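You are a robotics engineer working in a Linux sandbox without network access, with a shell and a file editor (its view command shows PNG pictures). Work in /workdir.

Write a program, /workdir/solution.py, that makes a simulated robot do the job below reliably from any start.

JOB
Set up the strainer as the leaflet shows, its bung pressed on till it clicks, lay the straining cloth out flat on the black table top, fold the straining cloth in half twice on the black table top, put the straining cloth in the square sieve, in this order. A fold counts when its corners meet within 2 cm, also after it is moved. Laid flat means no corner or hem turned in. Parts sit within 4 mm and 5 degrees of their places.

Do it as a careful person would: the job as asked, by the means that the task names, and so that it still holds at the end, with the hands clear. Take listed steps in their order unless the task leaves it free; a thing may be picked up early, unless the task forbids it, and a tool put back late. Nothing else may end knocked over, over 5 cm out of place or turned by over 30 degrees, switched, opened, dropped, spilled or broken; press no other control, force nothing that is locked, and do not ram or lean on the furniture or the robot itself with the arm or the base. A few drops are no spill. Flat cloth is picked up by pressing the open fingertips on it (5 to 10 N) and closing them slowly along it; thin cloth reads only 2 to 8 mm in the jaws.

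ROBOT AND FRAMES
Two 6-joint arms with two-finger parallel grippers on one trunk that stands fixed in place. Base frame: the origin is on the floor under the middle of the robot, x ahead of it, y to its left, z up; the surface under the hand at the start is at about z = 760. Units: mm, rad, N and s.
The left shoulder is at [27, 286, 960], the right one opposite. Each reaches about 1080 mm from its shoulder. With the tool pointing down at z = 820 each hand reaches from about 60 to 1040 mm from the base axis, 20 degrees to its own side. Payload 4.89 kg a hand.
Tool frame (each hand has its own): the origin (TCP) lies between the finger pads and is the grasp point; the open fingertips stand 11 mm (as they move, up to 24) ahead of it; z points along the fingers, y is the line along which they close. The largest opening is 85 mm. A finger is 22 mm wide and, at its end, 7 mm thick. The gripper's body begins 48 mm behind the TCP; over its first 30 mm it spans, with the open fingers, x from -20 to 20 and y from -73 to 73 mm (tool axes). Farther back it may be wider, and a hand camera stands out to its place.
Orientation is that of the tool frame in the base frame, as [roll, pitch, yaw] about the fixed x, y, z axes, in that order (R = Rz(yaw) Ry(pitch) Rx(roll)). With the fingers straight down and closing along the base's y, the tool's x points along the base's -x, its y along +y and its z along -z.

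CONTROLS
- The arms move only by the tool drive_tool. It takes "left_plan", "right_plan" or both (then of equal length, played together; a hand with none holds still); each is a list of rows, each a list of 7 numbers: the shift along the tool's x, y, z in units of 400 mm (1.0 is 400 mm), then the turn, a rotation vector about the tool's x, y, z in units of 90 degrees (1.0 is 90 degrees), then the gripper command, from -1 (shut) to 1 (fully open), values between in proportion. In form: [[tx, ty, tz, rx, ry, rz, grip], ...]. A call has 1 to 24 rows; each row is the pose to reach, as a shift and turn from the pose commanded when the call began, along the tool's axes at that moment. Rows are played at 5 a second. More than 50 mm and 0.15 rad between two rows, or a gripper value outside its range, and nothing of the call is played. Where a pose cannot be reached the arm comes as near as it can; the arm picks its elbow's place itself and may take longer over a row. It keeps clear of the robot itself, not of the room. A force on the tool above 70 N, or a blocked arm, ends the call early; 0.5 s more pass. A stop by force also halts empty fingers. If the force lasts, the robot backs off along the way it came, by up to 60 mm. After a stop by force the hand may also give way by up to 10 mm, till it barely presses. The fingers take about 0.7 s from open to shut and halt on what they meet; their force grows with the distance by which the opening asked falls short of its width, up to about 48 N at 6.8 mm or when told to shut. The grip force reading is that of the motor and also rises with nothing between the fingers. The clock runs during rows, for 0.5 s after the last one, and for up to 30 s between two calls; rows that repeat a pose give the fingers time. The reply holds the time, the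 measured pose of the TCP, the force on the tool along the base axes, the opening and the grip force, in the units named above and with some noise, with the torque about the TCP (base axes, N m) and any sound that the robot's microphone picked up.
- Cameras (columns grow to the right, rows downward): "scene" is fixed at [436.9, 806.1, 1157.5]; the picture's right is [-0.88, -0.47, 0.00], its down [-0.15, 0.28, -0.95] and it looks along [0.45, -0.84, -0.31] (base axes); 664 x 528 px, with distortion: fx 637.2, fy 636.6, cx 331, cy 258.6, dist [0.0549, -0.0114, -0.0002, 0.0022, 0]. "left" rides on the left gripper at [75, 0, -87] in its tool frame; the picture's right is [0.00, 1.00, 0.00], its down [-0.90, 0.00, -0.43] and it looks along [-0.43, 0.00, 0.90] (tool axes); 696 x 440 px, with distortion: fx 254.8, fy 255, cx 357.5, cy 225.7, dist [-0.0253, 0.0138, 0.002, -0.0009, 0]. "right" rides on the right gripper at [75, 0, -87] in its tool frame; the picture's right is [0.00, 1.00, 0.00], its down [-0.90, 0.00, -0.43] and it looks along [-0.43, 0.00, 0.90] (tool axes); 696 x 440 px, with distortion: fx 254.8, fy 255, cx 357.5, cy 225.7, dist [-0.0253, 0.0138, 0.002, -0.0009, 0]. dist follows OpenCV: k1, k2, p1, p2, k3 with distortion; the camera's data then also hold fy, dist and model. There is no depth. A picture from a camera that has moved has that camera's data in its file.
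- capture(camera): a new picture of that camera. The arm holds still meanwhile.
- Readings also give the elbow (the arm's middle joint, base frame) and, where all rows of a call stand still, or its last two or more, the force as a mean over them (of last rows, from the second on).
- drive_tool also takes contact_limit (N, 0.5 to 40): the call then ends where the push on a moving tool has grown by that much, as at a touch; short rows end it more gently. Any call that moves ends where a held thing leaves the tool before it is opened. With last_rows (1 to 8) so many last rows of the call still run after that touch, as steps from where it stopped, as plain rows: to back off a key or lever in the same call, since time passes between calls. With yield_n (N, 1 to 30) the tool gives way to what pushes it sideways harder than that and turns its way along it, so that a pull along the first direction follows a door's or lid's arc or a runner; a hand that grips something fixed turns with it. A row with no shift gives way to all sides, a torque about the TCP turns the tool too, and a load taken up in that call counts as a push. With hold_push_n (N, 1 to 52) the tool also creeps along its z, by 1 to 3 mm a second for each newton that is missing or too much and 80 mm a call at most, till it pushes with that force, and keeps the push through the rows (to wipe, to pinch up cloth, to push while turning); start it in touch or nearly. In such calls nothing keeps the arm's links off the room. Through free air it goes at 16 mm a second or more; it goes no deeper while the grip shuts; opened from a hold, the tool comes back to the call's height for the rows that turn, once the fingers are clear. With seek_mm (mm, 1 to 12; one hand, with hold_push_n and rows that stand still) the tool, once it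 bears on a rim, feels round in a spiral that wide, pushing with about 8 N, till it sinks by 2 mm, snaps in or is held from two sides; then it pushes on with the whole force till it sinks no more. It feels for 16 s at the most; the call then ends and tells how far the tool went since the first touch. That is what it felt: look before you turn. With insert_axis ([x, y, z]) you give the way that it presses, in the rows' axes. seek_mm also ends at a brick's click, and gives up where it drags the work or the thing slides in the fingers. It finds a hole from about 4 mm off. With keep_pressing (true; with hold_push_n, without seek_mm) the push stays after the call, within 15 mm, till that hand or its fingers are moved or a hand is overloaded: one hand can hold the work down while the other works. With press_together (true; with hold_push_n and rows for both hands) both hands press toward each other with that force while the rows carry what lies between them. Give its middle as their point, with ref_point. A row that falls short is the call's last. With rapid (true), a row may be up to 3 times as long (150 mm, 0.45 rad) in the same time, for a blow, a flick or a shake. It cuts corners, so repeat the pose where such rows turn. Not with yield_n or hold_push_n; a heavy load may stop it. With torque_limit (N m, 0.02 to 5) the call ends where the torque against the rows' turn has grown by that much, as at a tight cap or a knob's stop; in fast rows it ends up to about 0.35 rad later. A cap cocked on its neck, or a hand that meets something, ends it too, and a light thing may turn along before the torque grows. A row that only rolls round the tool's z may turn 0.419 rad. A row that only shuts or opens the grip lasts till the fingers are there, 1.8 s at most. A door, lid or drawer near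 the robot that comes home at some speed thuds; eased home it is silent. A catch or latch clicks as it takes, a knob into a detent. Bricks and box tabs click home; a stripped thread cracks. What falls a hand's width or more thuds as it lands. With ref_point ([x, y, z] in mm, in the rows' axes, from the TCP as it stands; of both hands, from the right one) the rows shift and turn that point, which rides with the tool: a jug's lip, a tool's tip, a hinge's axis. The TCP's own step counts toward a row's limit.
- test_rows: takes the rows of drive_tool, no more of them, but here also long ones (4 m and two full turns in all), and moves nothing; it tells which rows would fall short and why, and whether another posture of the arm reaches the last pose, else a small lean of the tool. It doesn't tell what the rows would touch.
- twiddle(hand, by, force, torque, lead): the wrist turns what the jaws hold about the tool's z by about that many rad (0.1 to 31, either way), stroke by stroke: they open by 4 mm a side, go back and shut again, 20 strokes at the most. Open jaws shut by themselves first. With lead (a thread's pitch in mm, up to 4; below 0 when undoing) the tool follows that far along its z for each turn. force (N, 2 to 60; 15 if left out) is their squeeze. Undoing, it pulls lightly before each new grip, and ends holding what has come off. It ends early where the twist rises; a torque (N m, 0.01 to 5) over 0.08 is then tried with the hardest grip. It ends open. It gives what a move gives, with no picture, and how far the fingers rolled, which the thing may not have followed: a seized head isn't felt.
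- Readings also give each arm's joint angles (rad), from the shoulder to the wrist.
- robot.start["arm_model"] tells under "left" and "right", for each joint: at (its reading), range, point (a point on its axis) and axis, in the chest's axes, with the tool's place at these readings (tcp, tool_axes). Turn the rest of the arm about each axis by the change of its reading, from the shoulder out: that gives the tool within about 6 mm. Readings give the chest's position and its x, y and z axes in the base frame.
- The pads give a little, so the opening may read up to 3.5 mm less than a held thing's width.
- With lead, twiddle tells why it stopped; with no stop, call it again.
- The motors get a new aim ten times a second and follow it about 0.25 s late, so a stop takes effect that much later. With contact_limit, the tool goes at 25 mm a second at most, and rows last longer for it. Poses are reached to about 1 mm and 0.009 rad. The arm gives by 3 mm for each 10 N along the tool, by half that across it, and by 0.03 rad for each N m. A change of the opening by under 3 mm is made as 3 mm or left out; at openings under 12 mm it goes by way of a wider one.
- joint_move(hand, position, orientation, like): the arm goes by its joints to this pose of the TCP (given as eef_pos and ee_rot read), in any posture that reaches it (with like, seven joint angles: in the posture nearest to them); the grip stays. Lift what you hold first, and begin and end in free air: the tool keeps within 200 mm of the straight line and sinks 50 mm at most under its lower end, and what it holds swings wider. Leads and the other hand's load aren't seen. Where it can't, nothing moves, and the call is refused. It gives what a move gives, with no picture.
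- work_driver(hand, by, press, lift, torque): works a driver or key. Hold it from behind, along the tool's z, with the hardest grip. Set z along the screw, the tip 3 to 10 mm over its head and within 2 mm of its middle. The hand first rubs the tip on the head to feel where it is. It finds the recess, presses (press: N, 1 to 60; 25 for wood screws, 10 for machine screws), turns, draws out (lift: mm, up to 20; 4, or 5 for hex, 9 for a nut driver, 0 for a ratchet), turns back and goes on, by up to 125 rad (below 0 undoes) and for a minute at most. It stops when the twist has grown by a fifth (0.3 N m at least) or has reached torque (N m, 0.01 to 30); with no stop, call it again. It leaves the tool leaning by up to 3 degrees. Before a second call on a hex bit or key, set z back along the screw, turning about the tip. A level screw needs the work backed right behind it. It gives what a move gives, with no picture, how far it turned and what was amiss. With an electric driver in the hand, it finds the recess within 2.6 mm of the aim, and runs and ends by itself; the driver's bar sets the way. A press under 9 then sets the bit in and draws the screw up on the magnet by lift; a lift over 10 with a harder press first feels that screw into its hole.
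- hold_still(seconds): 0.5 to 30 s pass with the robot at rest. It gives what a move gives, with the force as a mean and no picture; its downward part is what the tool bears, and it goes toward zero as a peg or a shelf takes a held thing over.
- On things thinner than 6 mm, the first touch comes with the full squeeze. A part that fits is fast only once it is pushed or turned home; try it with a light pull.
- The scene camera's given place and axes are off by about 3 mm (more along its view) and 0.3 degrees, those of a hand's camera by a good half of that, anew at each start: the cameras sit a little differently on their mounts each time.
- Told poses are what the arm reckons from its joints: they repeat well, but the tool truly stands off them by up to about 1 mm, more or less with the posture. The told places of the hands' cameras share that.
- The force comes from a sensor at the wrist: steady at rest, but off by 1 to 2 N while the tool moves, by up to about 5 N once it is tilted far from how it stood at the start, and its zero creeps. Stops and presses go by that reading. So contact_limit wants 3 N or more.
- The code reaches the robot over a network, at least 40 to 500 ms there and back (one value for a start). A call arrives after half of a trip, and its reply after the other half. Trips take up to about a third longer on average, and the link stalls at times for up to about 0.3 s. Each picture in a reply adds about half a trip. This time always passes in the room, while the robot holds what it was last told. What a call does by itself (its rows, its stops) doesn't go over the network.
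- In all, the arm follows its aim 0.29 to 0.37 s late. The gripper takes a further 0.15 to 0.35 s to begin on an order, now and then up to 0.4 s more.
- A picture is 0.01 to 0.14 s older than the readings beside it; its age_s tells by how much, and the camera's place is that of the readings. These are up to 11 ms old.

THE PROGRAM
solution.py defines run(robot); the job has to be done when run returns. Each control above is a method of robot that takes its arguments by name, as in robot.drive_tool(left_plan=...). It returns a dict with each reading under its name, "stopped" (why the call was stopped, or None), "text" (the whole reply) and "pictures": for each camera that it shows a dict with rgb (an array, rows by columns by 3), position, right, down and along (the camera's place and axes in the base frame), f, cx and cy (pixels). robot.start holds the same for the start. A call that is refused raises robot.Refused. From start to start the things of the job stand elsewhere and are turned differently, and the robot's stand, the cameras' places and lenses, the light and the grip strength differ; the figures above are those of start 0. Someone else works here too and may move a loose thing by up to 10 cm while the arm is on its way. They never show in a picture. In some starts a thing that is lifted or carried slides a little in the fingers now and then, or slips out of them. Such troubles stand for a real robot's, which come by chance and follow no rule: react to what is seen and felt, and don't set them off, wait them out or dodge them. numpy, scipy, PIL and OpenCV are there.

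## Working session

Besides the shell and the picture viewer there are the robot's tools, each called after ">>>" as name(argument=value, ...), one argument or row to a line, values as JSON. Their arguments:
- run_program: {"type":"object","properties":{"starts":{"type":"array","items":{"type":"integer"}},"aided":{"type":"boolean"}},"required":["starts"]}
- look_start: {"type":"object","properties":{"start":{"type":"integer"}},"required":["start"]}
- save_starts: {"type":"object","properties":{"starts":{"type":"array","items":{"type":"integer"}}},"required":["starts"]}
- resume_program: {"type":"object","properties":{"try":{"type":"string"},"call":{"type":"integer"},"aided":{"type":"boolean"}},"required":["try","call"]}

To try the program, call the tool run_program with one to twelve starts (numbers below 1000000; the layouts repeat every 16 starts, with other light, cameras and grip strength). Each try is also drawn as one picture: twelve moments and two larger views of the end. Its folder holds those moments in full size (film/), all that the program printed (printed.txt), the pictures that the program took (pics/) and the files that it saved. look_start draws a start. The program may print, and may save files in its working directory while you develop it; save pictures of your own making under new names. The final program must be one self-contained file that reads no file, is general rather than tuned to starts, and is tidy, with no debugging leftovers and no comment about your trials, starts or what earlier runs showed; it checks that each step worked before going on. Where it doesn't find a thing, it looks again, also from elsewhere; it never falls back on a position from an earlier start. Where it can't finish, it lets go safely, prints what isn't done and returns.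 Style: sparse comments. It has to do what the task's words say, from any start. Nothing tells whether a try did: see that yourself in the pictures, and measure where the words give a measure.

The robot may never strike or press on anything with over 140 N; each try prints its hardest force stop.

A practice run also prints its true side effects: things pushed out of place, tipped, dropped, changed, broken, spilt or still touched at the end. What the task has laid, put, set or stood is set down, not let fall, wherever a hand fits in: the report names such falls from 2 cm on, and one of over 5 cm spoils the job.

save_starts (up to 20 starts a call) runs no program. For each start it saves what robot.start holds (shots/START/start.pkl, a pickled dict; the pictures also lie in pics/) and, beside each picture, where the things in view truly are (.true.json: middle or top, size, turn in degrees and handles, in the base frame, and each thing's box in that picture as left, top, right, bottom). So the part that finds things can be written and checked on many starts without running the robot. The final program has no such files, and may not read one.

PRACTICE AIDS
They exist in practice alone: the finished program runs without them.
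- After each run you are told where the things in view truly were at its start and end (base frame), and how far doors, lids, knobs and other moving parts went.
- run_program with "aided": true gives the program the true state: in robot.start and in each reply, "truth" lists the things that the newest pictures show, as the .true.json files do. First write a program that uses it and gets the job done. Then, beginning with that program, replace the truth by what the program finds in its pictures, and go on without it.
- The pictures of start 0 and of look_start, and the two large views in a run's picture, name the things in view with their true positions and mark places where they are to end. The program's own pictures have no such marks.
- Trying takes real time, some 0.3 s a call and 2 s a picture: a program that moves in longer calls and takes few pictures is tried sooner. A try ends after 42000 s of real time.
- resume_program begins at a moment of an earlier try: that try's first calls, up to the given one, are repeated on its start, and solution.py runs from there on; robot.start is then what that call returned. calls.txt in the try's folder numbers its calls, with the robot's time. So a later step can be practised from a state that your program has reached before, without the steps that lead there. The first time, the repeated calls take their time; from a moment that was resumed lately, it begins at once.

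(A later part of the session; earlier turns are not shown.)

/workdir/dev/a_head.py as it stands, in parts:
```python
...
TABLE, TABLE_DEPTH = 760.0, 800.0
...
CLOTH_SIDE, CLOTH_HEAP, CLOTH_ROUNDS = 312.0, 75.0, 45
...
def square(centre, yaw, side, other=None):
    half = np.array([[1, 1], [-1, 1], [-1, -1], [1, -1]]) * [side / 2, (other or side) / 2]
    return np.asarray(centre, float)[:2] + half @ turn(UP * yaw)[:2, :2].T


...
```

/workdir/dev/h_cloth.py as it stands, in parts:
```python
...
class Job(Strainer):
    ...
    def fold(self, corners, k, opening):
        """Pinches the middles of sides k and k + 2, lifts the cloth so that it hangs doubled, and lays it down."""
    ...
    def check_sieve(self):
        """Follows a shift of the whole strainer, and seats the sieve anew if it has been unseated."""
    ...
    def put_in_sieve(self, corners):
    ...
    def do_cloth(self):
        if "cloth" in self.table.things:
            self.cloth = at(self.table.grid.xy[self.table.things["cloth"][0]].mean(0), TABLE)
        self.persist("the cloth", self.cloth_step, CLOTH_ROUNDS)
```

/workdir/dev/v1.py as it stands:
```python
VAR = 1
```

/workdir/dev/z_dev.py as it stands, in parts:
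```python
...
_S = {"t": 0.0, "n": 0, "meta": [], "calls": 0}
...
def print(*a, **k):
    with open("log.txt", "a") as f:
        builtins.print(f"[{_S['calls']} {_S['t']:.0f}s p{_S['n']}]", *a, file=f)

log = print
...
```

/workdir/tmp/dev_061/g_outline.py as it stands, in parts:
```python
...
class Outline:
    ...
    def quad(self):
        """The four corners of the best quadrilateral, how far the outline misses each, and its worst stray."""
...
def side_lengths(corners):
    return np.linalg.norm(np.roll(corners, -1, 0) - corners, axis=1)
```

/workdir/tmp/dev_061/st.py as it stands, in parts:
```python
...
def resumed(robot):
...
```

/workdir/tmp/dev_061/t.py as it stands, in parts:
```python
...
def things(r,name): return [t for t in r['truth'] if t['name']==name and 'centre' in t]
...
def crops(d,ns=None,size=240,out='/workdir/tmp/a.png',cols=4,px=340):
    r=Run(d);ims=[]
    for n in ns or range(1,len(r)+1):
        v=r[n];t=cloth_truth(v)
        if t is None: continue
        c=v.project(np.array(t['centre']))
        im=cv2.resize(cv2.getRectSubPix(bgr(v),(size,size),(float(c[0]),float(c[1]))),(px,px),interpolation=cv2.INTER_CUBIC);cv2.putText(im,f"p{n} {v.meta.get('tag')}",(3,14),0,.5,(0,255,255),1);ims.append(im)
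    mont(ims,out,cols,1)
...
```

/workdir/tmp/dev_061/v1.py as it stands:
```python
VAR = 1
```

```bash
cd /workdir; sed -n 300,600p dev/h_cloth.py; cat dev/y_run.py dev/z_dev.py dev/m8.py dev/m9.py dev/m18.py dev/x.py dev/st.py dev/mk.sh dev/final.py
```

```text
    def recover(self):
        if self.sieve is not None:
            self.setbacks += 1
            try:
                self.arms.rest()
                self.put_cloth_down()
            except Mishap as mishap:
                print("while setting the cloth down:", mishap)
        super().recover()

    # ------------------------------------------------------------ spreading

    def corner_spots(self, corner, held, hand, shallow):
        """Pinches at a corner with their ridge along one of its hems, where the cloth folds most readily.

        A shallow pinch takes only the layer that juts out farthest."""
        hem, side = corner.hems[held], corner.hems[1 - held]
        deep = np.interp(corner.quality, [0.1, 0.4], [5, 0]) + min(self.setbacks, 2) * 3
        tip = at(corner.tip, TABLE)
        if shallow:
            return [Spot(tip + hem * 30 + side * 1, side, 36, hem, hem, hand=hand)]
        return [Spot(tip + hem * (25 + deep) + side * (14 + deep), side, 36 + deep, hem, hem, hand=hand),
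                Spot(tip + hem * (20 + deep) + side * (25 + deep), hem, 38 + deep, hem, cost=4, hand=hand)]

    def hem_spots(self, corner, hem):
        """Pinches at a corner and near the end of a stretch of the outline that begins there."""
        middle, d = fit_line(hem[-22:-4])
        side = np.array([-d[1], d[0]]) * np.sign(cross(hem[12] - hem[0], corner.inward))
        first = at(corner.tip, TABLE) + corner.inward * 30
        second = at(middle + d * max(0, 150 - norm(middle - corner.tip)) + side * 22, TABLE)
        line = unit(second - first)
        return [[Spot(first, line, 38, line)], [Spot(second, -line, 38, -line)]]

    def lay_sheet(self, inward):
        """Lays out what both hands have pinched, drawing it toward the robot or away from it."""
        yaws = np.pi * inward + np.radians([0, 8, -8, 16, -16, 25, -25])
        near = (520.0 if inward else self.table.edge + 230, 30.0)
        centre, way, _ = self.runway((CLOTH_SIDE, CLOTH_SIDE), 80 if inward else 150, yaws, near)
        end, hang = centre + way * (CLOTH_SIDE / 2 - 14), CLOTH_SIDE - 18

        def stages(hang):
            return self.swing(hang) if inward else self.over_edge(hang, (end[0] - self.table.edge) / way[0])

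        behind, height = stages(hang)[0]
        grips = self.hang_pair(end - way * behind + UP * height, way, 420)
        span = 2 * norm(grips["left"][0])
        end = self.lay(grips, stages(hang + np.clip(0.4 * (205 - span), 0, 50)), end, way, (0.3 if inward else 0.5, 0), inward)
        self.cloth, self.held = centre, [end + offset + unit(offset) * 30 for offset, _ in grips.values()]
        self.brushed = not inward
        self.unpinch(HANDS)

    def lift_off(self):
        self.arms.move_all({h: [(self.arms.pos(h) + UP * 12,), (self.arms.pos(h) + UP * 50, None, 20.0)] for h in HANDS}, 10.0)

    def smooth(self, corners):
        """Strokes opposite corners apart with the fingertips."""
        arms = self.arms
        for a, b in ((corners[0], corners[2]), (corners[1], corners[3])):
            d = at(unit(b - a), 0)
            pull = np.clip((CLOTH_SIDE * np.sqrt(2) - norm(b - a)) / 2 + 4, 6, 18)
            poses = self.reach_for([[Spot(at(q, TABLE) + e * 32, d, 0.0)] for q, e in ((a, d), (b, -d))])
            self.touch(poses)
            outward = {h: unit(at(arms.pos(h) - arms.pos(OTHER[h]), 0)) for h in HANDS}
            arms.play({h: [(arms.pos(h) + outward[h] * x, arms.rot(h), 0.0) for x in np.r_[0, 0, np.arange(0, pull + 1, 3)]]
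                       for h in HANDS}, hold_push_n=4)
            self.lift_off()

    def turn_out(self, corner, opposite, depth):
        """One hand pins the cloth. The other sweeps just over it, turns back a tip folded in so deep, and pats its crease."""
        arms = self.arms
        d = at(unit(corner - opposite), 0)
        start = Spot(at(corner, TABLE) - d * (2 * depth + 26), np.cross(UP, d), 0.0)
        pins = [Spot(at(opposite, TABLE) + d * x, ridge, 0.0) for x in (60, 120) for ridge in (d, start.ridge)]
        self.touch(self.reach_for([[start], pins]))
        hand = next(h for h in HANDS if self.spots[h] is start)
        p, pin = arms.pos(hand), arms.pos(OTHER[hand]) - UP * 1.2
        stops = [(p + d * x + UP * z,) for x, z in ((0, 2.5), (depth + 31, 2.5), (depth + 31, -1.5), (depth + 31, -1.5))]
        arms.move_all({hand: stops, OTHER[hand]: [(pin,)] * len(stops)}, 5.0)
        self.lift_off()

    def best_pair(self, outline, corners):
        """The two corners most likely to be the ends of one hem, anticlockwise, and how likely that is.

        A hem from which the cloth can be drawn over the table's edge is preferred, for that brushes out what is tucked under."""
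        def merit(a, b):
            arc, sag = outline.between(a, b)
            shape = np.interp(norm(a.tip - b.tip), [120, 220, 325, 350], [0, 1, 1, 0]) * np.interp(sag, [14, 60], [1, 0.3])
            return shape * np.interp(arc, [180, 275, 298, 335, 380], [0.2, 0.35, 1, 1, 0.4]) * (a.quality + 0.06) * (b.quality + 0.06)

        def preference(pair):
            return merit(*pair) * np.interp(unit(pair[1].tip - pair[0].tip)[1], [-0.6, -0.3], [0.3, 1])

        pair = max(((a, b) for a, b in itertools.permutations(corners, 2) if outline.steps(a, b) > 0), key=preference, default=None)
        return pair, merit(*pair) if pair else 0.0

    def spread(self, outline):
        """One round of work on a cloth that isn't flat yet. Rounds that gain nothing make the next ones try other ways."""
        corners, blunt, _ = outline.quad()
        shortest, area = side_lengths(corners).min(), outline.area / CLOTH_SIDE ** 2
        if shortest > max(272, self.smoothed + 4) and area > 0.86 and blunt.max() < 10.5:
            self.smoothed = shortest
            log("ACT smooth")
            return self.smooth(corners)
        k = int(np.argmax(blunt))
        if self.brushed and shortest > 295 and 8 < blunt[k] < 22 and corners[k, 0] < self.cloth[0]:
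            self.brushed, self.allowance = False, 2.0
            log("ACT sweep")
            return self.turn_out(corners[k], corners[k - 2], blunt[k])
        found = outline.corners()
        if not found:
            raise Mishap("no corner of the cloth shows")
        if not self.widest - 0.2 < area < self.widest + 0.05:
            self.widest, self.stalls = area, 0
        elif not self.setbacks:
            self.widest, self.stalls = max(self.widest, area), self.stalls + 1
        doubled = self.stalls > 0 and area < 0.7
        for c in found:
            c.quality *= np.exp(self.rng.normal() * 0.15 * (1 + 3 * self.setbacks + min(self.stalls, 4)))
            if any(norm(c.tip - q[:2]) < 45 for q in self.held):
                c.quality *= 0.3 if doubled else 1 if self.stalls else 2
        self.smoothed, self.allowance, self.brushed = 0.0, 0.0, False

        pair, merit = self.best_pair(outline, found)
        corner, hem = max(((c, outline.hem(c, s)) for c in found for s in (1, -1)),
                          key=lambda o: o[0].quality * min(norm(o[1][-1] - o[0].tip), 240))
        log("corners", [(c.tip.astype(int).tolist(), round(c.quality, 2)) for c in found], merit, norm(hem[-1] - corner.tip))
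        plans = []
        if merit > 0.03:
            shallow = doubled and not self.setbacks
            plans.append([self.corner_spots(c, k, HANDS[1 - k], shallow) for k, c in enumerate(pair)])
        if corner.quality > 0.15 and norm(hem[-1] - corner.tip) > 110 + 25 * self.setbacks:
            plans.append(self.hem_spots(corner, hem))
        log("ACT", ("pair" if merit > 0.03 else "hem" if plans else "bulge") + f" st{self.stalls}", len(plans))
        corner = max(found, key=lambda c: (c.quality + 0.02) * norm(c.tip - outline.middle))
        plans += [self.hem_spots(corner, outline.to_bulge(corner, self.rng)) for _ in range(3)]
        single = [[Spot(at(c.tip, TABLE) + c.inward * 30, c.inward, 40, cost=-5 * c.quality) for c in found]]
        poses = self.reach_for(*([single] if self.stalls % 5 == 4 else plans + [single]))
        self.pinch(poses)
        self.held = []
        if len(poses) == 1:
            return self.draw_out(*poses)
        # Drawn toward the side on which its held hem lies, the cloth keeps the same face up.
        left, right = (self.spots[h].place[:2] for h in HANDS)
        self.lay_sheet(bool(cross(left - right, (left + right) / 2 - outline.points.mean(0)) > 0))

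    # ------------------------------------------------------------ folding

    def fold(self, corners, k, opening):
        """Pinches the middles of sides k and k + 2, lifts the cloth so that it hangs doubled, and lays it down."""
        arms = self.arms
        a, b = ((corners[i] + corners[(i + 1) % 4]) / 2 for i in (k, k + 2))
        d = at(unit(b - a), 0)
        self.pinch(self.reach_for([[Spot(at(q, TABLE) + e * 22, e, opening, e)] for q, e in ((a, d), (b, -d))]))
        yaws = np.pi + np.radians([0, 10, -10, 20, -20, -30])
        centre, way, lean = self.runway((CLOTH_SIDE / 2 + 24, norm(b - a)), 60, yaws, (500.0, 60.0), (0.7, 0.55, 0.4, 0.25))
        end = centre + way * (CLOTH_SIDE / 4 - 14)
        stages = self.swing(CLOTH_SIDE / 2 - opening / 3)
        grips = self.hang_pair(end - way * stages[0][0] + UP * stages[0][1], way, norm(b - a) - 20)
        end = self.lay(grips, stages, end, way, (0.1, lean))
        self.cloth, self.crease, self.folds = end - way * CLOTH_SIDE / 4, way, self.folds + 1
        arms.play({h: [(arms.pos(h), arms.rot(h), x) for x in (14, 26, 26)] for h in HANDS})
        arms.move_all({h: [(arms.pos(h) + way * 25 + UP * 12,), (arms.pos(h) + way * 35 + UP * 85, R, 44.0)]
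                       for h, (_, R) in grips.items()}, 12.0)

    # ------------------------------------------------------------ into the sieve

    def sieve_floor(self):
        return self.sieve[:3] - UP * (SIEVE_HEIGHT - SIEVE_WALL)

    def check_sieve(self):
        """Follows a shift of the whole strainer, and seats the sieve anew if it has been unseated."""
        before, pose = self.sieve, self.measure_sieve("left", self.sieve)
        if abs(pose[2] - before[2]) < 4 and norm(pose[4:6]) < 0.03:
            self.sieve = pose
            self.set_pan(self.pan + np.r_[pose[:2] - before[:2], wrap(pose[3] - before[3], np.pi / 2)])
        else:
            self.sieve, self.sighting = None, pose
            self.persist("the sieve", self.fit_sieve_step, 8)

    def scoop(self, place, inward):
        """A fresh fold stands a little off the table. A slanted finger slides under it, and the jaws shut on its faces."""
        arms = self.arms
        ridge = np.cross(inward, UP)
        poses = self.reach_for(*([[Spot(place - inward * 6, ridge, 26, slant=ridge * slant)]] for slant in (0.9, 0.75, 0.6)), hands=["left"])
        self.touch(poses)
        arms.move("left", arms.pos("left") + UP * 0.8 + inward * (30 + 3 * self.setbacks), step=4.0)
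        arms.play({"left": [(arms.pos("left") + inward * k / 2, arms.rot("left"), w) for k, w in enumerate((20, 14, 0, 0, 0))]})
        log("pinched", arms.width("left"))
        self.check_hold(["left"])

    def way_into_sieve(self, heading):
        """A direction, near the heading, and poses that draw the hanging cloth in over the rim so that it trails out flat."""
        arms, options = self.arms, []
        heights = self.table.heights(("cloth", "sieve", "pan", "walls"), 25)
        points = np.vstack([gripper_points(30), box_corners((-80, 0, 80), (-20, 20), (165,))])
        stages = [(-135, 205, 0), (-135, 144, 0), (-60, 132, 0), (20, 74, 0), (52, 27, 0.15), (60, 11, 0.2)]
        for way in (toward(self.sieve[3] + k * np.pi / 2) for k in range(4)):
            swing, path = wrap(bearing(way) - heading), []
            for along, height, slant in stages:
                R = turn(np.cross(UP, way) * slant) @ down(heading_of(arms.rot("left")) + swing)
                path.append((on_tips(self.sieve_floor() + way * along + UP * height, R), R))
            slack = min(arms.slack("left", *pose) for pose in path)
            clear = min(arms.clearance(*pose, points, heights) for pose in path[:2])
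            options.append((min(slack, 50) + min(clear, 0) - 10 * abs(swing), way, path))
        return max(options, key=lambda option: option[0])[1:]

    def put_in_sieve(self, corners):
        arms = self.arms
        k = max(range(4), key=lambda k: (corners[k - 1] + corners[k]) @ self.crease[:2])
        along = at(unit(corners[k] - corners[k - 1]), 0)
        inward = np.cross(UP, along)
        arms.park("right")
        self.scoop(at((corners[k - 1] + corners[k]) / 2, TABLE) + along * (0, 10, -10)[self.setbacks % 3], inward)
        peek(self, "scooped")
        self.near_sieve = True
        way, path = self.way_into_sieve(bearing(-inward))
        upright = down(heading_of(arms.rot("left")))
        arms.move("left", on_tips(arms.tip("left") + inward * 100 + UP * 175, upright), upright, step=12.0)
        peek(self, "lifted")
        arms.move_all({"left": [(at(arms.pos("left"), path[0][0][2]),), path[0]]}, 22.0)
        arms.rest(1.0)
        self.check_hold(["left"])
        arms.move_all({"left": path[1:]}, 10.0)
        self.check_hold(["left"])
        arms.play({"left": [(arms.pos("left") + way * 7, arms.rot("left"), 14.0)] * 3})
        arms.move("left", arms.pos("left") + UP * 80, step=8.0)

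    def outline_in_sieve(self):
        """The outline of whatever cloth shows within the sieve's rim, or None."""
        _S["tag"] = "sieve"
        view = self.arms.inspect("left", self.sieve[:3], bearing(self.sieve[:3] - self.arms.base["left"]), 290, 75)
        rim = np.c_[square(self.sieve, self.sieve[3], SIEVE_SIDE - 4), np.full(4, self.sieve[2])]
        zone = cv2.fillConvexPoly(np.zeros_like(view.clear), view.project(rim).astype(np.int32), 1) > 0
        pale = morph((view.tint(1) < 0.1) & (view.grey > 0.4 * np.percentile(view.grey[zone], 95)), cv2.MORPH_OPEN, 2)
        return Outline.find([view], [zone], [pale], self.sieve, self.sieve_floor()[2] + 6)

    def take_from_sieve(self, outline):
        offset = (outline.points.mean(0) - self.sieve[:2]) @ turn(UP * self.sieve[3])[:2, :2]
        spot = self.sieve_floor() + turn(UP * self.sieve[3]) @ at(np.clip(offset, -50, 50), 0)
        self.pinch(self.reach_for([[Spot(spot, toward(self.sieve[3]), 56)]], hands=["left"], within=("sieve", "pan", "walls")))
        self.arms.move("left", self.arms.pos("left") + UP * 330, step=20.0)
        self.put_cloth_down()

    def cloth_step(self):
        if self.near_sieve:
            outline = self.outline_in_sieve()
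            if outline is not None:
                size = np.array(cv2.minAreaRect(outline.points.astype(np.float32))[1])
                log("in sieve", size, outline.area / (CLOTH_SIDE / 2) ** 2, outline.cut.mean(), outline.quad()[1:])
                if self.folds == 2 and not outline.cut.any() and np.abs(size / CLOTH_SIDE - 0.5).max() < 0.06:
                    return True
                self.folds = 0
                self.take_from_sieve(outline)
            self.near_sieve = False
        outline = self.see_cloth()
        corners, blunt, stray = outline.quad()
        sides = side_lengths(corners)
        log("quad", corners.round().tolist(), sides.round(), blunt.round(), round(stray, 1), round(outline.area / CLOTH_SIDE ** 2, 3), outline.cut.mean())
        neat = blunt.max() < min(7 + self.near_misses, 9) + self.allowance and stray < 11 and outline.cut.mean() < 0.02
        full = sides.min() > CLOTH_SIDE - min(8 + self.near_misses, 11) and outline.area > 0.975 * CLOTH_SIDE ** 2
        self.near_misses += sides.min() > CLOTH_SIDE - 18 and not (neat and full)
        long = int(sides[1] + sides[3] > sides[0] + sides[2])
        if neat and full:
            log("ACT fold 1")
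            along = np.abs(np.diff(corners, axis=0)[:2, 0])
            self.folds, self.smoothed, self.widest, self.held = 0, 0.0, 0.0, []
            self.fold(corners, int(along[1] > along[0]), 38)
        elif neat and self.folds == 1 and np.abs(np.roll(sides, long) / CLOTH_SIDE - [1, 0.5, 1, 0.5]).max() < 0.045:
            log("ACT fold 2")
            self.fold(corners, long, 42)
            self.check_sieve()
        elif self.folds == 2 and self.setbacks < 4 and np.abs(sides / CLOTH_SIDE - 0.5).max() < 0.07:
            log("ACT transfer")
            self.put_in_sieve(corners)
        else:
            self.folds = 0
            self.spread(outline)
        self.setbacks = 0
        return False

    def do_cloth(self):
        if "cloth" in self.table.things:
            self.cloth = at(self.table.grid.xy[self.table.things["cloth"][0]].mean(0), TABLE)
        self.persist("the cloth", self.cloth_step, CLOTH_ROUNDS)


def run(robot):
    job = Job(robot)
    steps = [("press the bung on", job.do_bung), ("seat the bars", job.do_bars), ("seat the sieve", job.do_sieve),
             ("spread the cloth, fold it twice and put it in the sieve", job.do_cloth)]
    try:
        while steps:
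            steps[0][1]()
            del steps[0]
    except GiveUp as trouble:
        print(f"Stopped: {trouble}. Not done: {'; '.join(name for name, _ in steps)}.")
        job.recover()
    else:
        print("The job is done.")


import pickle, builtins, traceback, time, os, re
np.set_printoptions(precision=2, suppress=True, linewidth=200, legacy="1.25")
_S = {"t": 0.0, "n": 0, "meta": [], "calls": 0}
_m = re.search(r"start(\d+)", os.getcwd())
START = int(_m.group(1)) if _m else -1

def print(*a, **k):
    with open("log.txt", "a") as f:
        builtins.print(f"[{_S['calls']} {_S['t']:.0f}s p{_S['n']}]", *a, file=f)

log = print

class Spy:
    def __init__(self, robot):
        self._r, self.start, self.Refused = robot, robot.start, robot.Refused
        self.truth = robot.start.get("truth")
        if "arm_model" not in self.start or "left_eef_pos" not in self.start:
            self.start = dict(self.hold_still(seconds=0.5))
            self.start["arm_model"] = {"left": {"point": [[60, 420, 0]]}, "right": {"point": [[60, -420, 0]]}}
    def __getattr__(self, name):
        f = getattr(self._r, name)
        def call(**k):
            r = f(**k)
            _S["calls"] += 1
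            _S["t"] = r.get("time", _S["t"])
            if name == "capture":
                self.truth = r.get("truth"); self.pic = r["pictures"][k["camera"]]
            extra = [l for l in r["text"].split("\n") if not l.startswith(("left_", "right_", "chest", "time", "taken")) and "as much as was" not in l and "joints allow" not in l and "every row" not in l]
            if extra: print("   >>", " | ".join(extra)[:130 if name == "test_rows" else 300])
            return r
        return call

_look = Arms.look
def _look2(self, camera):
    v = _look(self, camera)
    _S["n"] += 1
    pic = {k: x for k, x in self.robot.pic.items() if k != "rgb"}
    _S["meta"].append(dict(pic=pic, cam=camera, opening=self.width(camera) if camera in HANDS else None, mount=self.mount.get(camera),
                           truth=self.robot.truth, call=_S["calls"], tag=_S.pop("tag", None), now={k: x for k, x in self.now.items() if k not in ("pictures", "text", "truth", "arm_model")}))
    pickle.dump(_S["meta"], open("meta.pkl", "wb"))
    v.truth = self.robot.truth
    for t in v.truth or []:
        if t["name"] == "straining cloth" and _S.get("cloth"):
            K = np.array(t["own_corners"])
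            print("   truth", K.astype(int).tolist(), t["top_z"], t["lies_open"], np.linalg.norm(K - np.roll(K, -1, 0), axis=1).astype(int))
    return v
Arms.look = _look2

def peek(job, tag=None):
    _S["tag"] = tag
    v = job.arms.look("scene")
    t = [t for t in v.truth or [] if t["name"] == "straining cloth"]
    return np.array(t[0]["own_corners"]) if t else None

_recover = Bench.recover
def _recover2(self):
    _S["mishaps"] = _S.get("mishaps", 0) + 1
    if _S["mishaps"] > _S.get("cap", 8): raise RuntimeError("dev cap")
    _recover(self)
Bench.recover = _recover2

_do_cloth = Job.do_cloth
def _do_cloth2(job):
    _S["cloth"] = True; _S["mishaps"] = 0; print("ASSEMBLED")
    pickle.dump(dict(table=job.table.__dict__ | {"grid": None}, pan=job.pan, sieve=job.sieve, mount=job.arms.mount), open("state.pkl", "wb"))
    _do_cloth(job); print("FINISHED", peek(job))
Job.do_cloth = _do_cloth2
main = run

def run(robot):
    try:
        main(Spy(robot))
    except BaseException:
        print(traceback.format_exc())
        builtins.print(traceback.format_exc().splitlines()[-1])


CLOTH_ROUNDS = 16

CLOTH_ROUNDS = 5
def main(robot):
    job = resumed(robot)
    job.table.things.pop("cloth", None); job.cloth = np.array([520.0, 60.0, TABLE]); _S["cap"] = 1
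    print("ASSEMBLED")
    job.do_cloth(); print("DONE")

def close(job, q, hand="left"):
    job.arms.park(OTHER[hand]); _S["tag"] = "close"
    job.arms.inspect(hand, at(q, TABLE), 0.0, 170, 70)

def look(job):
    o = job.see_cloth(); c, b, s = o.quad()
    log("quad", c.round().tolist(), side_lengths(c).round(), b.round(), round(s, 1), round(o.area / CLOTH_SIDE ** 2, 3), o.cut.mean())
    return o, c, b

def main(robot):
    job = resumed(robot)
    job.table.things.pop("cloth", None); job.cloth = np.array([520.0, 60.0, TABLE])
    EXP(job)

def EXP(job):
    o, c, b = look(job)
    k = int(np.argmax(b))
    job.turn_out(c[k], c[k - 2], b[k]); peek(job)
    k = int(np.argmax(c @ [1, 1]))
    job.turn_out(c[k] + [12, 0], c[k - 2], 14)
    look(job)
import sys,base64,zlib,os
exec(open('/workdir/dev/t.py').read())
d='/workdir/runs/'+sys.argv[1]
if os.path.exists(d+'/state.pkl'): st=pickle.load(open(d+'/state.pkl','rb'))
else:
    r=Run(d);t=table_of(r);b=Bench.__new__(Bench);b.table=t
    tr={x['name']:x for m in r.meta for x in (m['truth'] or []) if 'centre' in x}
    yaw=lambda x:np.radians([v for k,v in x.items() if 'turn' in k or 'yaw' in k][0])
    pan=np.r_[tr['straining pan']['centre'][:2],yaw(tr['straining pan'])];b.set_pan(pan)
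    b.note_loose_things([r[n] for n in range(1,5)])
    sv=np.r_[tr['square sieve']['centre'][:2],844.5,pan[2],0,0]
    st=dict(table=t.__dict__|{'grid':None},pan=pan,sieve=sv,mount={m['cam']:m['mount'] for m in r.meta})
st['table']['leaflet']=st['table']['leaflet'].round()
open('/workdir/dev/stdata.py','w').write('''
def resumed(robot):
    import zlib, base64
    st = pickle.loads(zlib.decompress(base64.b64decode(%r)))
    job = Job(robot)
    job.table.__dict__.update(st["table"] | {"grid": job.table.grid})
    job.table.edge = job.table.grid.xy[job.table.top][:, 0].min() - 4
    job.pan, job.sieve, job.arms.mount = st["pan"], st["sieve"], st["mount"]
    job.table.mark("sieve", square(job.sieve, job.sieve[3], SIEVE_SIDE), job.sieve[2] - TABLE + 2)
    pickle.dump(st, open("state.pkl", "wb"))
    _S["cloth"] = True
    return job
''' % base64.b64encode(zlib.compress(pickle.dumps(st))))
#!/bin/bash
cd /workdir; cat dev/[a-y]_*.py dev/z_dev.py $(for m in "$@"; do echo dev/$m.py; done) > solution.py; python3 -m py_compile solution.py && date
import glob,re
s="".join(open(f).read() for f in sorted(glob.glob('/workdir/dev/[a-y]_*.py')))
s="\n".join(l for l in s.split("\n") if not re.match(r'\s*(log\(|peek\(|_S\[)',l))
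assert "_S" not in re.sub(r"[A-Z]_S","",s), [l for l in s.split("\n") if re.search(r"\b_S\b",l)]
open('/workdir/solution.py','w').write(s); compile(s,'s','exec'); print(len(s.split("\n")),"lines; longest",max(map(len,s.split("\n"))))
```

```bash
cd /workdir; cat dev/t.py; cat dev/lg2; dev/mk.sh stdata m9
```

```text
import sys,glob,json,pickle,time
sys.path.insert(0,'/workdir/dev')
for _f in sorted(glob.glob('/workdir/dev/[a-y]_*.py')): exec(compile(open(_f).read(),_f,'exec'))
from mont import mont
_S={}
np.set_printoptions(precision=2,suppress=True,linewidth=200)
def load(f,mount=None,opening=85):
    d=pickle.load(open(f,'rb'))
    pic,r=d[0],d[1]
    if len(d)>2:
        opening=d[2]
        if mount is None: mount=d[3]
    v=View(pic,None if pic['rgb'].shape[0]==528 else opening,mount);v.reply=r
    return v
def things(r,name): return [t for t in r['truth'] if t['name']==name and 'centre' in t]
def bgr(v): return v.rgb[...,::-1].copy()
def dots(im,px,col=(0,0,255),r=1):
    for p in np.atleast_2d(px):
        if np.isfinite(p).all(): cv2.circle(im,(int(p[0]*16),int(p[1]*16)),r*16,col,-1,cv2.LINE_AA,4)
    return im
class Run:
    def __init__(s,d):
        s.d=d if '/' in d else glob.glob(f'/workdir/runs/{d}')[0]
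        s.meta=pickle.load(open(s.d+'/meta.pkl','rb'));s.files=sorted(glob.glob(s.d+'/pics/*.png'),key=lambda f:int(f.split('/')[-1].split('_')[0]))[-len(s.meta):]
    def __len__(s): return len(s.meta)
    def __getitem__(s,n):
        n=n-1 if n>0 else n
        m=s.meta[n];pic=dict(m['pic']);pic['rgb']=cv2.imread(s.files[n])[...,::-1]
        v=View(pic,m['opening'],m['mount']);v.meta=m;v.truth=m['truth'];return v
    def show(s,ns,out='/workdir/tmp/a.png',cols=3,scale=.7):
        ims=[]
        for n in ns:
            im=cv2.imread(s.files[n-1 if n>0 else n]);cv2.putText(im,f'p{n}',(5,22),0,.8,(0,255,255),2);ims.append(im)
        mont(ims,out,cols,scale)
def topview(v,c,half=230,step=1.6,z=762):
    g=Grid((c[0]-half,c[1]-half),(c[0]+half,c[1]+half),step)
    im=np.ascontiguousarray(v.sample(v.rgb,g.plane(z))[::-1,::-1,::-1])
    to=lambda xy:(np.array(g.shape)-1-g.cell(xy))[...,::-1]
    return im,to
def sheet(pattern,tags,out='/workdir/tmp/a.png',cols=6,half=230,step=1.8,centre=None):
    ims=[]
    runs=sorted(glob.glob('/workdir/runs/'+pattern),key=lambda d:(d.split('/')[-1][:3],int(d.split('start')[-1])))
    for tag in tags:
        for d in runs:
            r=Run(d)
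            for n,m in enumerate(r.meta):
                if m.get('tag')==tag:
                    v=r[n+1];t=[t for t in (v.truth or []) if t['name']=='straining cloth']
                    if m['cam']=='scene':
                        c=v.project(np.array(t[0]['centre'])).astype(int);s=int(half/step)
                        im=cv2.getRectSubPix(bgr(v),(2*s,2*s),(float(c[0]),float(c[1])))
                    else:
                        im,to=topview(v,t[0]['centre'] if t else centre,half,step)
                        for i,k in enumerate(t[0]['own_corners'] if t else []):
                            p=to(v.on_plane(v.project(np.array(k)),762));dots(im,p,(0,0,255),2);cv2.putText(im,str(i),(int(p[0])+3,int(p[1])-3),0,.45,(255,0,0),1)
                    cv2.putText(im,f"{d.split('start')[-1]} {tag} p{n+1}",(3,14),0,.45,(0,255,255),1);ims.append(im)
    mont(ims,out,cols,1)
def table_of(r):
    views=[r[n] for n in range(1,5)]
    b=Bench.__new__(Bench);b.table=Table();t=b.table
    pan=search_pan(views);t.find_top(views);t.find_board(views);t.find_leaflet(views);b.set_pan(pan);t.trim_top()
    return t
def cloth_truth(v):
    t=[t for t in (v.truth or []) if t['name']=='straining cloth']
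    return t[0] if t else None
def story(d,out='/workdir/tmp/a.png',cols=6,step=2.2,first=1,half=250,ret=False):
    r=Run(d);ims=[];last=None
    for n,m in enumerate(r.meta):
        if n+1<first or not m.get('tag'): continue
        v=r[n+1];t=cloth_truth(v)
        if t is None: continue
        im,to=topview(v,t['centre'],half,step)
        for i,k in enumerate(t['own_corners']):
            p=to(v.on_plane(v.project(np.array(k)),762));dots(im,p,(0,0,255),2);cv2.putText(im,str(i),(int(p[0])+3,int(p[1])-3),0,.45,(255,0,0),1)
        cv2.putText(im,f"{d.split('start')[-1]} {m['tag']} p{n+1} {t['lies_open']}",(3,14),0,.45,(0,255,255),1);ims.append(im)
    if ret: return ims
    mont(ims,out,cols,1)
def stories(run,starts,cols=9,step=2.6,half=220,out='/workdir/tmp/a.png'):
    ims=[]
    for s in starts:
        r=Run(f'{run}_start{s}');a=[];last=None
        for n,m in enumerate(r.meta):
            if m.get('tag') not in ('see','sieve'): continue
            v=r[n+1];t=cloth_truth(v)
            if t is None: continue
            K=np.array(t['own_corners'])
            if last is not None and np.abs(K-last).max()<4: continue
            last=K
            im,to=topview(v,t['centre'],half,step)
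            for i,k in enumerate(K):
                p=to(v.on_plane(v.project(k),762));dots(im,p,(0,0,255),2);cv2.putText(im,str(i),(int(p[0])+3,int(p[1])-3),0,.4,(255,0,0),1)
            cv2.putText(im,f"{s} p{n+2} {t['lies_open']}",(3,12),0,.4,(0,255,255),1);a.append(im)
        if a: ims+=a+[np.zeros_like(a[0])]*((-len(a))%cols)
    mont(ims,out,cols,1)
import os
def fake_job(d):
    """A Job with the table of a run, and a robot that only records."""
    r=Run(d);st=pickle.load(open(r.d+'/state.pkl','rb')) if os.path.exists(r.d+'/state.pkl') else None
    class Rb:
        class Refused(Exception): pass
        start=dict(r.meta[-1]['now'],arm_model={"left": {"point": [[60, 420, 0]]}, "right": {"point": [[60, -420, 0]]}})
        def test_rows(s,**k): return {'text':''}
    job=Job(Rb())
    if st:
        job.table.__dict__.update(st['table']|{'grid':job.table.grid});job.pan,job.sieve=st['pan'],st['sieve'];job.table.edge=job.table.grid.xy[job.table.top][:,0].min()-4
    return r,job
def flats(runs,lo=0.9,hi=2):
    for d in runs:
        r,job=fake_job(d)
        if job.sieve is None: continue
        for n,m in enumerate(r.meta):
            if m.get('tag')=='see' and m['cam']=='left' and n+1<len(r):
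                t=cloth_truth(r[n+1])
                if t and lo<t['lies_open']<hi:
                    job.cloth=at(t['centre'],TABLE);o=job.outline_in([r[n+1],r[n+2]])
                    if o: yield d,n+1,r,job,o,t
def crops(d,ns=None,size=240,out='/workdir/tmp/a.png',cols=4,px=340):
    r=Run(d);ims=[]
    for n in ns or range(1,len(r)+1):
        v=r[n];t=cloth_truth(v)
        if t is None: continue
        c=v.project(np.array(t['centre']))
        im=cv2.resize(cv2.getRectSubPix(bgr(v),(size,size),(float(c[0]),float(c[1]))),(px,px),interpolation=cv2.INTER_CUBIC);cv2.putText(im,f"p{n} {v.meta.get('tag')}",(3,14),0,.5,(0,255,255),1);ims.append(im)
    mont(ims,out,cols,1)
def tipcrops(d,ns,size=130,px=260,cols=5,out='/workdir/tmp/a.png'):
    r=Run(d);ims=[]
    for n in ns:
        v=r[n];t=cloth_truth(v);K=np.array(t['own_corners']);c=v.project(K.mean(0))
        im=cv2.resize(cv2.getRectSubPix(bgr(v),(size,size),(float(c[0]),float(c[1]))),(px,px),interpolation=cv2.INTER_CUBIC)
        for i,k in enumerate(K):
            p=(v.project(k)-c)*px/size+px/2;dots(im,p,(0,0,255),2);cv2.putText(im,str(i),(int(p[0])+3,int(p[1])-3),0,.4,(255,0,0),1)
        cv2.putText(im,f"p{n} {v.meta.get('tag')}",(3,14),0,.5,(0,255,255),1);ims.append(im)
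    mont(ims,out,cols,1)
log=print
#!/usr/bin/env python3
# lg2 run starts... : one line per cloth round
import sys,re,glob
run=sys.argv[1]
for s in sys.argv[2:]:
    L=open(f'/workdir/runs/{run}_start{s}/log.txt').read().split('\n');print('==',s);out='';tr='';on=False
    for l in L:
        if 'ASSEMBLED' in l: on=True
        if not on: continue
        m=re.match(r'\[(\d+) (\d+)s p(\d+)\] (.*)',l)
        if not m:
            if 'Error' in l: out+=' !'+l[:80]
            continue
        c,t,p,x=m.groups();x=x.strip()
        nums=lambda z:[float(v) for v in re.findall(r'-?\d+\.?\d*(?:e-?\d+)?',z)]
        if x.startswith('truth'):
            n=nums(x);tr=' '.join(f'{int(n[3*i])},{int(n[3*i+1])}'+('^' if n[3*i+2]>772 else '') for i in range(4))+f' o{n[13]}'
        elif x.startswith('quad'):
            print(out);n=nums(x);out=f'{c} p{p} {tr} a{n[17]:.2f}'+(' cut' if n[18]>0 else '')
            if n[17]>.85 or n[16]<12: out+=' S'+'/'.join(str(int(v)) for v in n[8:12])+f' b{max(n[12:16]):.0f} s{n[16]:.0f}'
            tr=''
        elif x.startswith('ACT'): out+=' |'+re.sub(r' \d$','',x[4:]) if 'fold' not in x else ' |'+x[4:]
        elif x.startswith('plan') and 'smooth' not in out:
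            h=re.findall(r"'(\w)\w+', array\(\[ *(-?\d+)\., *(-?\d+)\.\]",x);k=re.match(r'plan \[(\d*)',x).group(1)
            out+=(f' #{k}' if k!='0' else '')+' '+' '.join(f'{a}{b},{c}' for a,b,c in h)
        elif x.startswith('pinched'): out+=' w'+'/'.join(f'{v:.1f}' for v in nums(x))
        elif x.startswith('span'): out+=f' sp{nums(x)[0]:.0f}'
        elif x.startswith('lay'):
            n=nums(x);out+=f' {"away" if n[2]>0 else "tow"}@{int(n[0])},{int(n[1])}'+(f'x{n[4]}/{n[5]}' if (n[4],n[5])!=(1,0) else '')
        elif x.startswith(('corners','>>','ASSEM','plan','Trace','if _S')): pass
        else: out+=' !'+x.replace('the cloth: ','')[:int(90)]
    print(out)
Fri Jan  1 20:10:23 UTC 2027
```

>>> resume_program(
  try="067_start44",
  call=339,
  aided=true,
)

```text
start 44: the program ran to its end; ended at 930 s after 88 calls; force stops 0; side effects: none; picture: runs/068_start44/film.png
truly, at the start (base frame, mm): straining pan middle [727.0, 451.0, 790.0], turned 103.0 degrees; support bar middle [528.0, -228.0, 781.0], turned -103.0 degrees; support bar middle [572.0, -239.0, 781.0], turned -103.0 degrees; support bar middle [617.0, -250.0, 781.0], turned -103.0 degrees; square sieve middle [807.0, -313.0, 786.0], turned 33.0 degrees; drain bung middle [527.0, 192.0, 772.0], turned -175.0 degrees; straining cloth middle [718.0, 46.0, 780.0], its own corners [[692.0, 30.0, 761.0], [756.0, -39.0, 761.0], [773.0, 38.0, 816.0], [611.0, 144.0, 761.0]], 23% lying open; black table top top [725.0, 100.0, 760.0], turned 0.0 degrees; square sieve top [807.0, -313.0, 772.0], turned 33.0 degrees; sieve board middle [691.0, -268.0, 768.0], turned -103.0 degrees
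truly, at the end (base frame, mm): straining pan middle [727.0, 451.0, 790.0], turned 103.0 degrees; support bar middle [660.0, 437.0, 803.0], turned -77.0 degrees; support bar middle [728.0, 451.0, 803.0], turned -77.0 degrees; support bar middle [796.0, 467.0, 803.0], turned -78.0 degrees; square sieve middle [728.0, 451.0, 827.0], turned 12.0 degrees; straining cloth middle [535.0, 113.0, 761.0], its own corners [[383.0, 273.0, 761.0], [379.0, -42.0, 767.0], [690.0, -40.0, 761.0], [688.0, 266.0, 762.0]], 96% lying open; black table top top [725.0, 100.0, 760.0], turned 0.0 degrees; square sieve top [728.0, 451.0, 813.0], turned 102.0 degrees; sieve board middle [691.0, -268.0, 768.0], turned -103.0 degrees; strainer leaflet middle [1027.0, 112.0, 893.0], turned -89.0 degrees; aluminium guide bar middle [750.0, 630.0, 769.0], turned -2.0 degrees
<run_path>.GiveUp: no success with the cloth
```

```bash
cd /workdir; dev/lg2 068 44; cat runs/068_start44/log.txt | cut -c1-220 | head -80; dev/py <<'E'
crops('068_start44',cols=6,px=260)
E
```

```text
== 44

3 p2 373,233 389,-78 694,-67 686,245 o0.97 a1.00 S313/316/314/316 b6 s5 |fold 1 r540,-52 l529,220 w1.7/1.9 sp277 tow@464,106
21 p5 605,261 597,-52 602,-53 604,261 o0.49 a0.52 S160/317/158/319 b9 s6 |pair st0 r590,-28 l591,238 w1.7/1.7 sp257 away@670,103
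41 p8 394,241 379,-38 689,-49 684,236 o0.93 a0.96 S315/296/294/292 b8 s21 |smooth
56 p10 389,242 377,-41 690,-42 692,264 o0.96 a0.98 S318/308/314/298 b6 s12 |smooth
71 p12 385,246 380,-38 694,-45 693,264 o0.96 a0.99 S316/314/315/299 b5 s7 |pair st0 r677,-21 l679,241 w1.9/1.9 sp237 away@670,103
[0 0s p0] ASSEMBLED
[0 0s p0] ASSEMBLED
[2 734s p1]    truth [[373, 233, 761], [389, -78, 767], [694, -67, 761], [686, 245, 761]] 767.0 0.97 [311 305 312 313]
[3 734s p2]    truth [[373, 233, 761], [389, -78, 767], [694, -67, 761], [686, 245, 761]] 767.0 0.97 [311 305 312 313]
[3 734s p2] quad [[384.0, -80.0], [697.0, -67.0], [685.0, 249.0], [371.0, 236.0]] [313. 316. 314. 316.] [3. 6. 3. 3.] 5.2 1.005 0.0
[3 734s p2] ACT fold 1
[4 734s p2] plan [0] [('right', array([540., -52.]), 0.0), ('left', array([529., 220.]), 0.0)]
[9 760s p2] pinched [('right', 1.7), ('left', 1.9)]
[11 766s p2] span 276.5290067224332
[12 766s p3]    truth [[570, 260, 798], [554, -48, 803], [554, -52, 809], [571, 259, 799]] 954.0 0.08 [308   7 311   1]
[12 766s p3] lay [464. 106.] [-1.  0.] 1 0
[20 782s p4]    truth [[605, 261, 761], [597, -52, 761], [602, -53, 767], [604, 261, 762]] 772.0 0.49 [313   7 314   1]
[21 782s p5]    truth [[605, 261, 761], [597, -52, 761], [602, -53, 767], [604, 261, 762]] 772.0 0.49 [313   7 314   1]
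[21 782s p5] quad [[446.0, -53.0], [606.0, -54.0], [605.0, 263.0], [447.0, 266.0]] [160. 317. 158. 319.] [9. 3. 3. 3.] 6.5 0.518 0.0
[21 782s p5] corners [([451, -49], 0.49), ([603, -53], 0.76), ([603, 262], 0.64), ([448, 264], 0.89)] 0.5744167032700221 305.93544828104035
[21 782s p5] ACT pair st0 2
[22 782s p5] plan [0] [('right', array([590., -28.]), 0.0), ('left', array([591., 238.]), 0.0)]
[27 795s p5] pinched [('right', 1.7), ('left', 1.7)]
[29 804s p5] span 256.9760894474218
[30 804s p6]    truth [[509, 273, 855], [461, 17, 778], [481, -28, 1073], [470, 243, 1066]] 1096.0 0.15 [271 299 271 216]
[30 804s p6] lay [670. 103.] [1. 0.] 1 0
[40 832s p7]    truth [[394, 241, 761], [379, -38, 766], [689, -49, 761], [684, 236, 761]] 778.0 0.93 [279 310 285 290]
[41 832s p8]    truth [[394, 241, 761], [379, -38, 766], [689, -49, 761], [684, 236, 761]] 778.0 0.93 [279 310 285 290]
[41 832s p8] quad [[376.0, -38.0], [691.0, -54.0], [682.0, 241.0], [388.0, 254.0]] [315. 296. 294. 292.] [1. 8. 3. 1.] 20.7 0.956 0.0
[41 832s p8] ACT smooth
[42 832s p8] plan [0] [('right', array([400., -17.]), 0.0), ('left', array([658., 220.]), 0.0)]
[48 844s p8] plan [0] [('right', array([669., -32.]), 0.0), ('left', array([411., 231.]), 0.0)]
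[55 858s p9]    truth [[389, 242, 761], [377, -41, 766], [690, -42, 761], [692, 264, 761]] 775.0 0.96 [283 313 306 303]
[56 858s p10]    truth [[389, 242, 761], [377, -41, 766], [690, -42, 761], [692, 264, 761]] 775.0 0.96 [283 313 306 303]
[56 858s p10] quad [[374.0, -42.0], [692.0, -46.0], [697.0, 262.0], [384.0, 256.0]] [318. 308. 314. 298.] [2. 6. 4. 1.] 12.0 0.984 0.0
[56 858s p10] ACT smooth
[57 858s p10] plan [0] [('right', array([397., -20.]), 0.0), ('left', array([674., 240.]), 0.0)]
[63 870s p10] plan [0] [('right', array([669., -24.]), 0.0), ('left', array([407., 233.]), 0.0)]
[70 884s p11]    truth [[385, 246, 761], [380, -38, 767], [694, -45, 761], [693, 264, 762]] 775.0 0.96 [284 314 309 308]
[71 884s p12]    truth [[385, 246, 761], [380, -38, 767], [694, -45, 761], [693, 264, 762]] 775.0 0.96 [284 314 309 308]
[71 884s p12] quad [[378.0, -38.0], [694.0, -48.0], [696.0, 266.0], [381.0, 260.0]] [316. 314. 315. 299.] [0. 5. 5. 1.] 7.0 0.988 0.0
[71 884s p12] corners [([377, -38], 0.66), ([692, -45], 1.35), ([692, 264], 1.47), ([382, 262], 0.82)] 2.1599575908988906 302.9431717535178
[71 884s p12] ACT pair st0 2
[72 884s p12] plan [0] [('right', array([677., -21.]), 0.0), ('left', array([679., 241.]), 0.0)]
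[77 897s p12] pinched [('right', 1.9), ('left', 1.9)]
[79 905s p12] span 237.390425784211
[80 905s p13]    truth [[474, 254, 828], [463, -25, 798], [485, -20, 1079], [478, 234, 1071]] 1093.0 0.18 [280 281 254 243]
[80 905s p13] lay [670. 103.] [1. 0.] 1 0
[88 930s p13] Traceback (most recent call last):
  File "solution.py", line 2450, in run
    main(Spy(robot))
    ~~~~^^^^^^^^^^^^
  File "solution.py", line 2473, in main
    job.do_cloth(); print("DONE")
    ~~~~~~~~~~~~^^
  File "solution.py", line 2444, in _do_cloth2
    _do_cloth(job); print("FINISHED", peek(job))
    ~~~~~~~~~^^^^^
  File "solution.py", line 2361, in do_cloth
    self.persist("the cloth", self.cloth_step, CLOTH_ROUNDS)
    ~~~~~~~~~~~~^^^^^^^^^^^^^^^^^^^^^^^^^^^^^^^^^^^^^^^^^^^^
  File "solution.py", line 1130, in persist
    raise GiveUp(f"no success with {what}")
<run_path>.GiveUp: no success with the cloth
```

View /workdir/tmp/a.png

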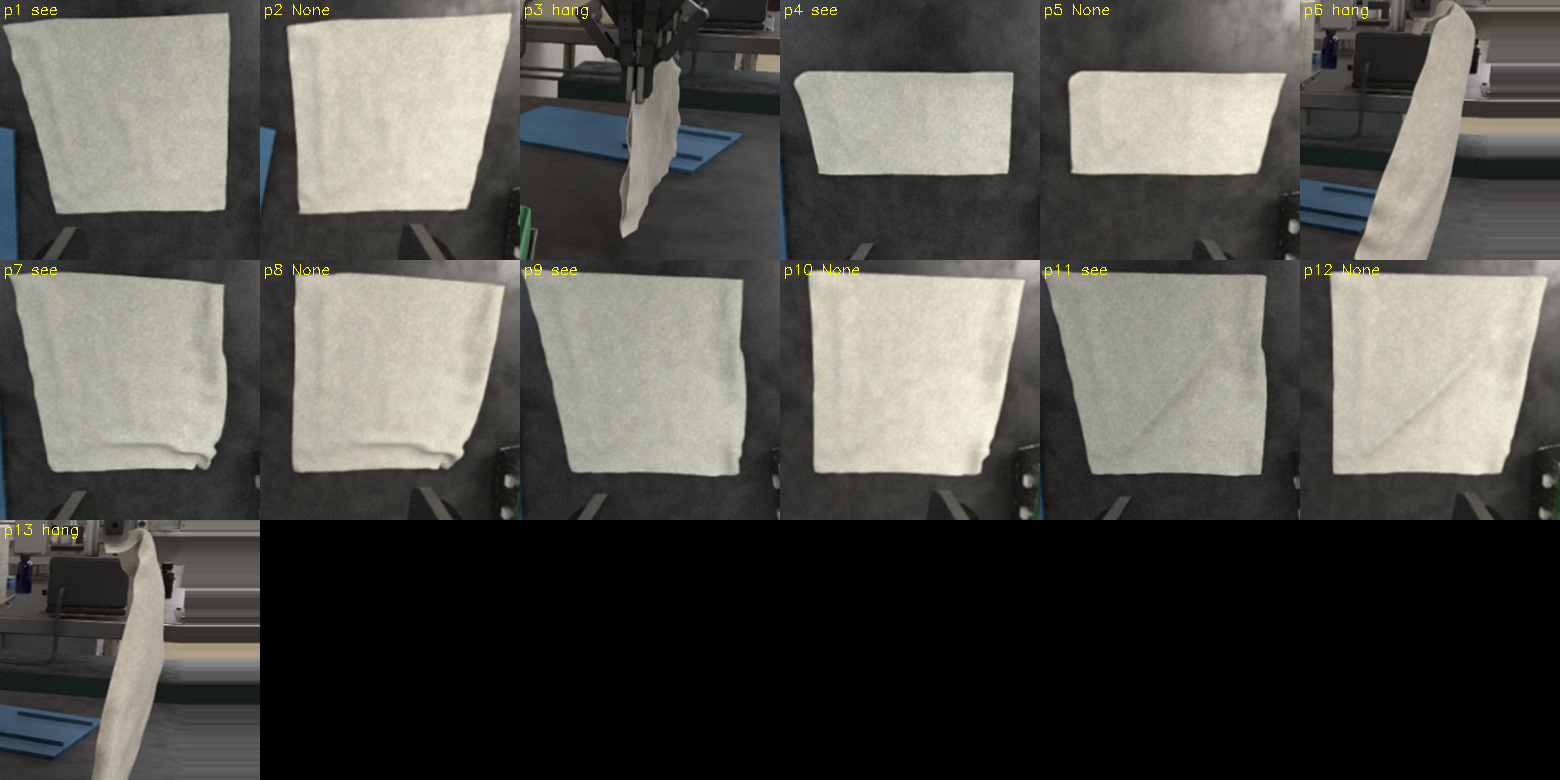

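```bash
cd /workdir; python3 - <<'E'
import re
p='dev/h_cloth.py';s=open(p).read()
old=s[s.index("        neat = blunt.max() < min(7"):s.index("        else:\n            self.folds = 0\n            self.spread")]
new='''        if self.is_flat(outline):
            log("ACT fold 1")
            along = np.abs(np.diff(corners, axis=0)[:2, 0])
            self.folds, self.smoothed, self.widest, self.held = 0, 0.0, 0.0, []
            self.fold(corners, int(along[1] > along[0]), 38)
        elif self.folds == 1 and self.is_folded(outline):
            log("ACT fold 2")
            self.fold(corners, int(sides[1] + sides[3] > sides[0] + sides[2]), 42)
            self.check_sieve()
        elif self.folds == 2 and self.setbacks < 4 and self.is_folded(outline):
            log("ACT transfer")
            self.put_in_sieve(corners)
'''
s=s.replace(old,new)
s=s.replace('''    def cloth_step(self):
''','''    # ------------------------------------------------------------ judging

    def is_flat(self, outline):
        """Whether the outline is the cloth's full square. Each near miss makes the test a little less strict."""
        corners, blunt, stray = outline.quad()
        lack, leeway = CLOTH_SIDE - side_lengths(corners).min(), min(self.near_misses, 2)
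        flat = (lack < 8 + leeway and blunt.max() < 7 + leeway + self.allowance and stray < 11
                and outline.area > 0.975 * CLOTH_SIDE ** 2 and outline.cut.mean() < 0.02)
        self.near_misses += lack < 18 and not flat
        return flat

    def is_folded(self, outline):
        """Whether the outline has the size that the folds give. A layer that juts out makes it larger."""
        corners, blunt, stray = outline.quad()
        k = self.crease_side(corners)
        excess = np.roll(side_lengths(corners), 1 - k) - np.array([1 / self.folds, 0.5] * 2) * CLOTH_SIDE
        blunt = np.roll(blunt, 1 - k)
        return (-12 < excess.min() and excess[0::2].max() < 14 and excess[1::2].max() < 7 + 3 * self.folds
                and blunt[:2].max() < 18 and blunt[2:].max() < 12 and stray < 13 and outline.cut.mean() < 0.02)

    def crease_side(self, corners):
        """The last fold runs from corner k - 1 to corner k."""
        return max(range(4), key=lambda k: (corners[k - 1] + corners[k]) @ self.crease[:2])

    def cloth_step(self):
''')
s=s.replace("        k = max(range(4), key=lambda k: (corners[k - 1] + corners[k]) @ self.crease[:2])\n        along","        k = self.crease_side(corners)\n        along")
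open(p,'w').write(s)
E
cat > dev/m9.py <<'E'

CLOTH_ROUNDS = 5
FOLDS = 0
def main(robot):
    job = resumed(robot)
    job.table.things.pop("cloth", None); job.cloth = np.array([520.0, 60.0, TABLE]); _S["cap"] = 1
    job.folds, job.crease = FOLDS, np.array([-1.0, 0, 0])
    job.do_cloth(); print("DONE")
E
echo "FOLDS = 1; CLOTH_ROUNDS = 3" > dev/v1.py
sed -n 355,364p runs/068_start44/calls.txt | cut -c1-100; dev/mk.sh stdata m9 v1
```

```text
355 773.5 s drive_tool
356 775.6 s drive_tool
357 778.5 s drive_tool
358 782.4 s drive_tool
359 782.7 s capture
360 783.2 s capture
361 784.1 s test_rows
362 786.6 s drive_tool
363 787.9 s drive_tool
364 789.8 s drive_tool
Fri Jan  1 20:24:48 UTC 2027
```

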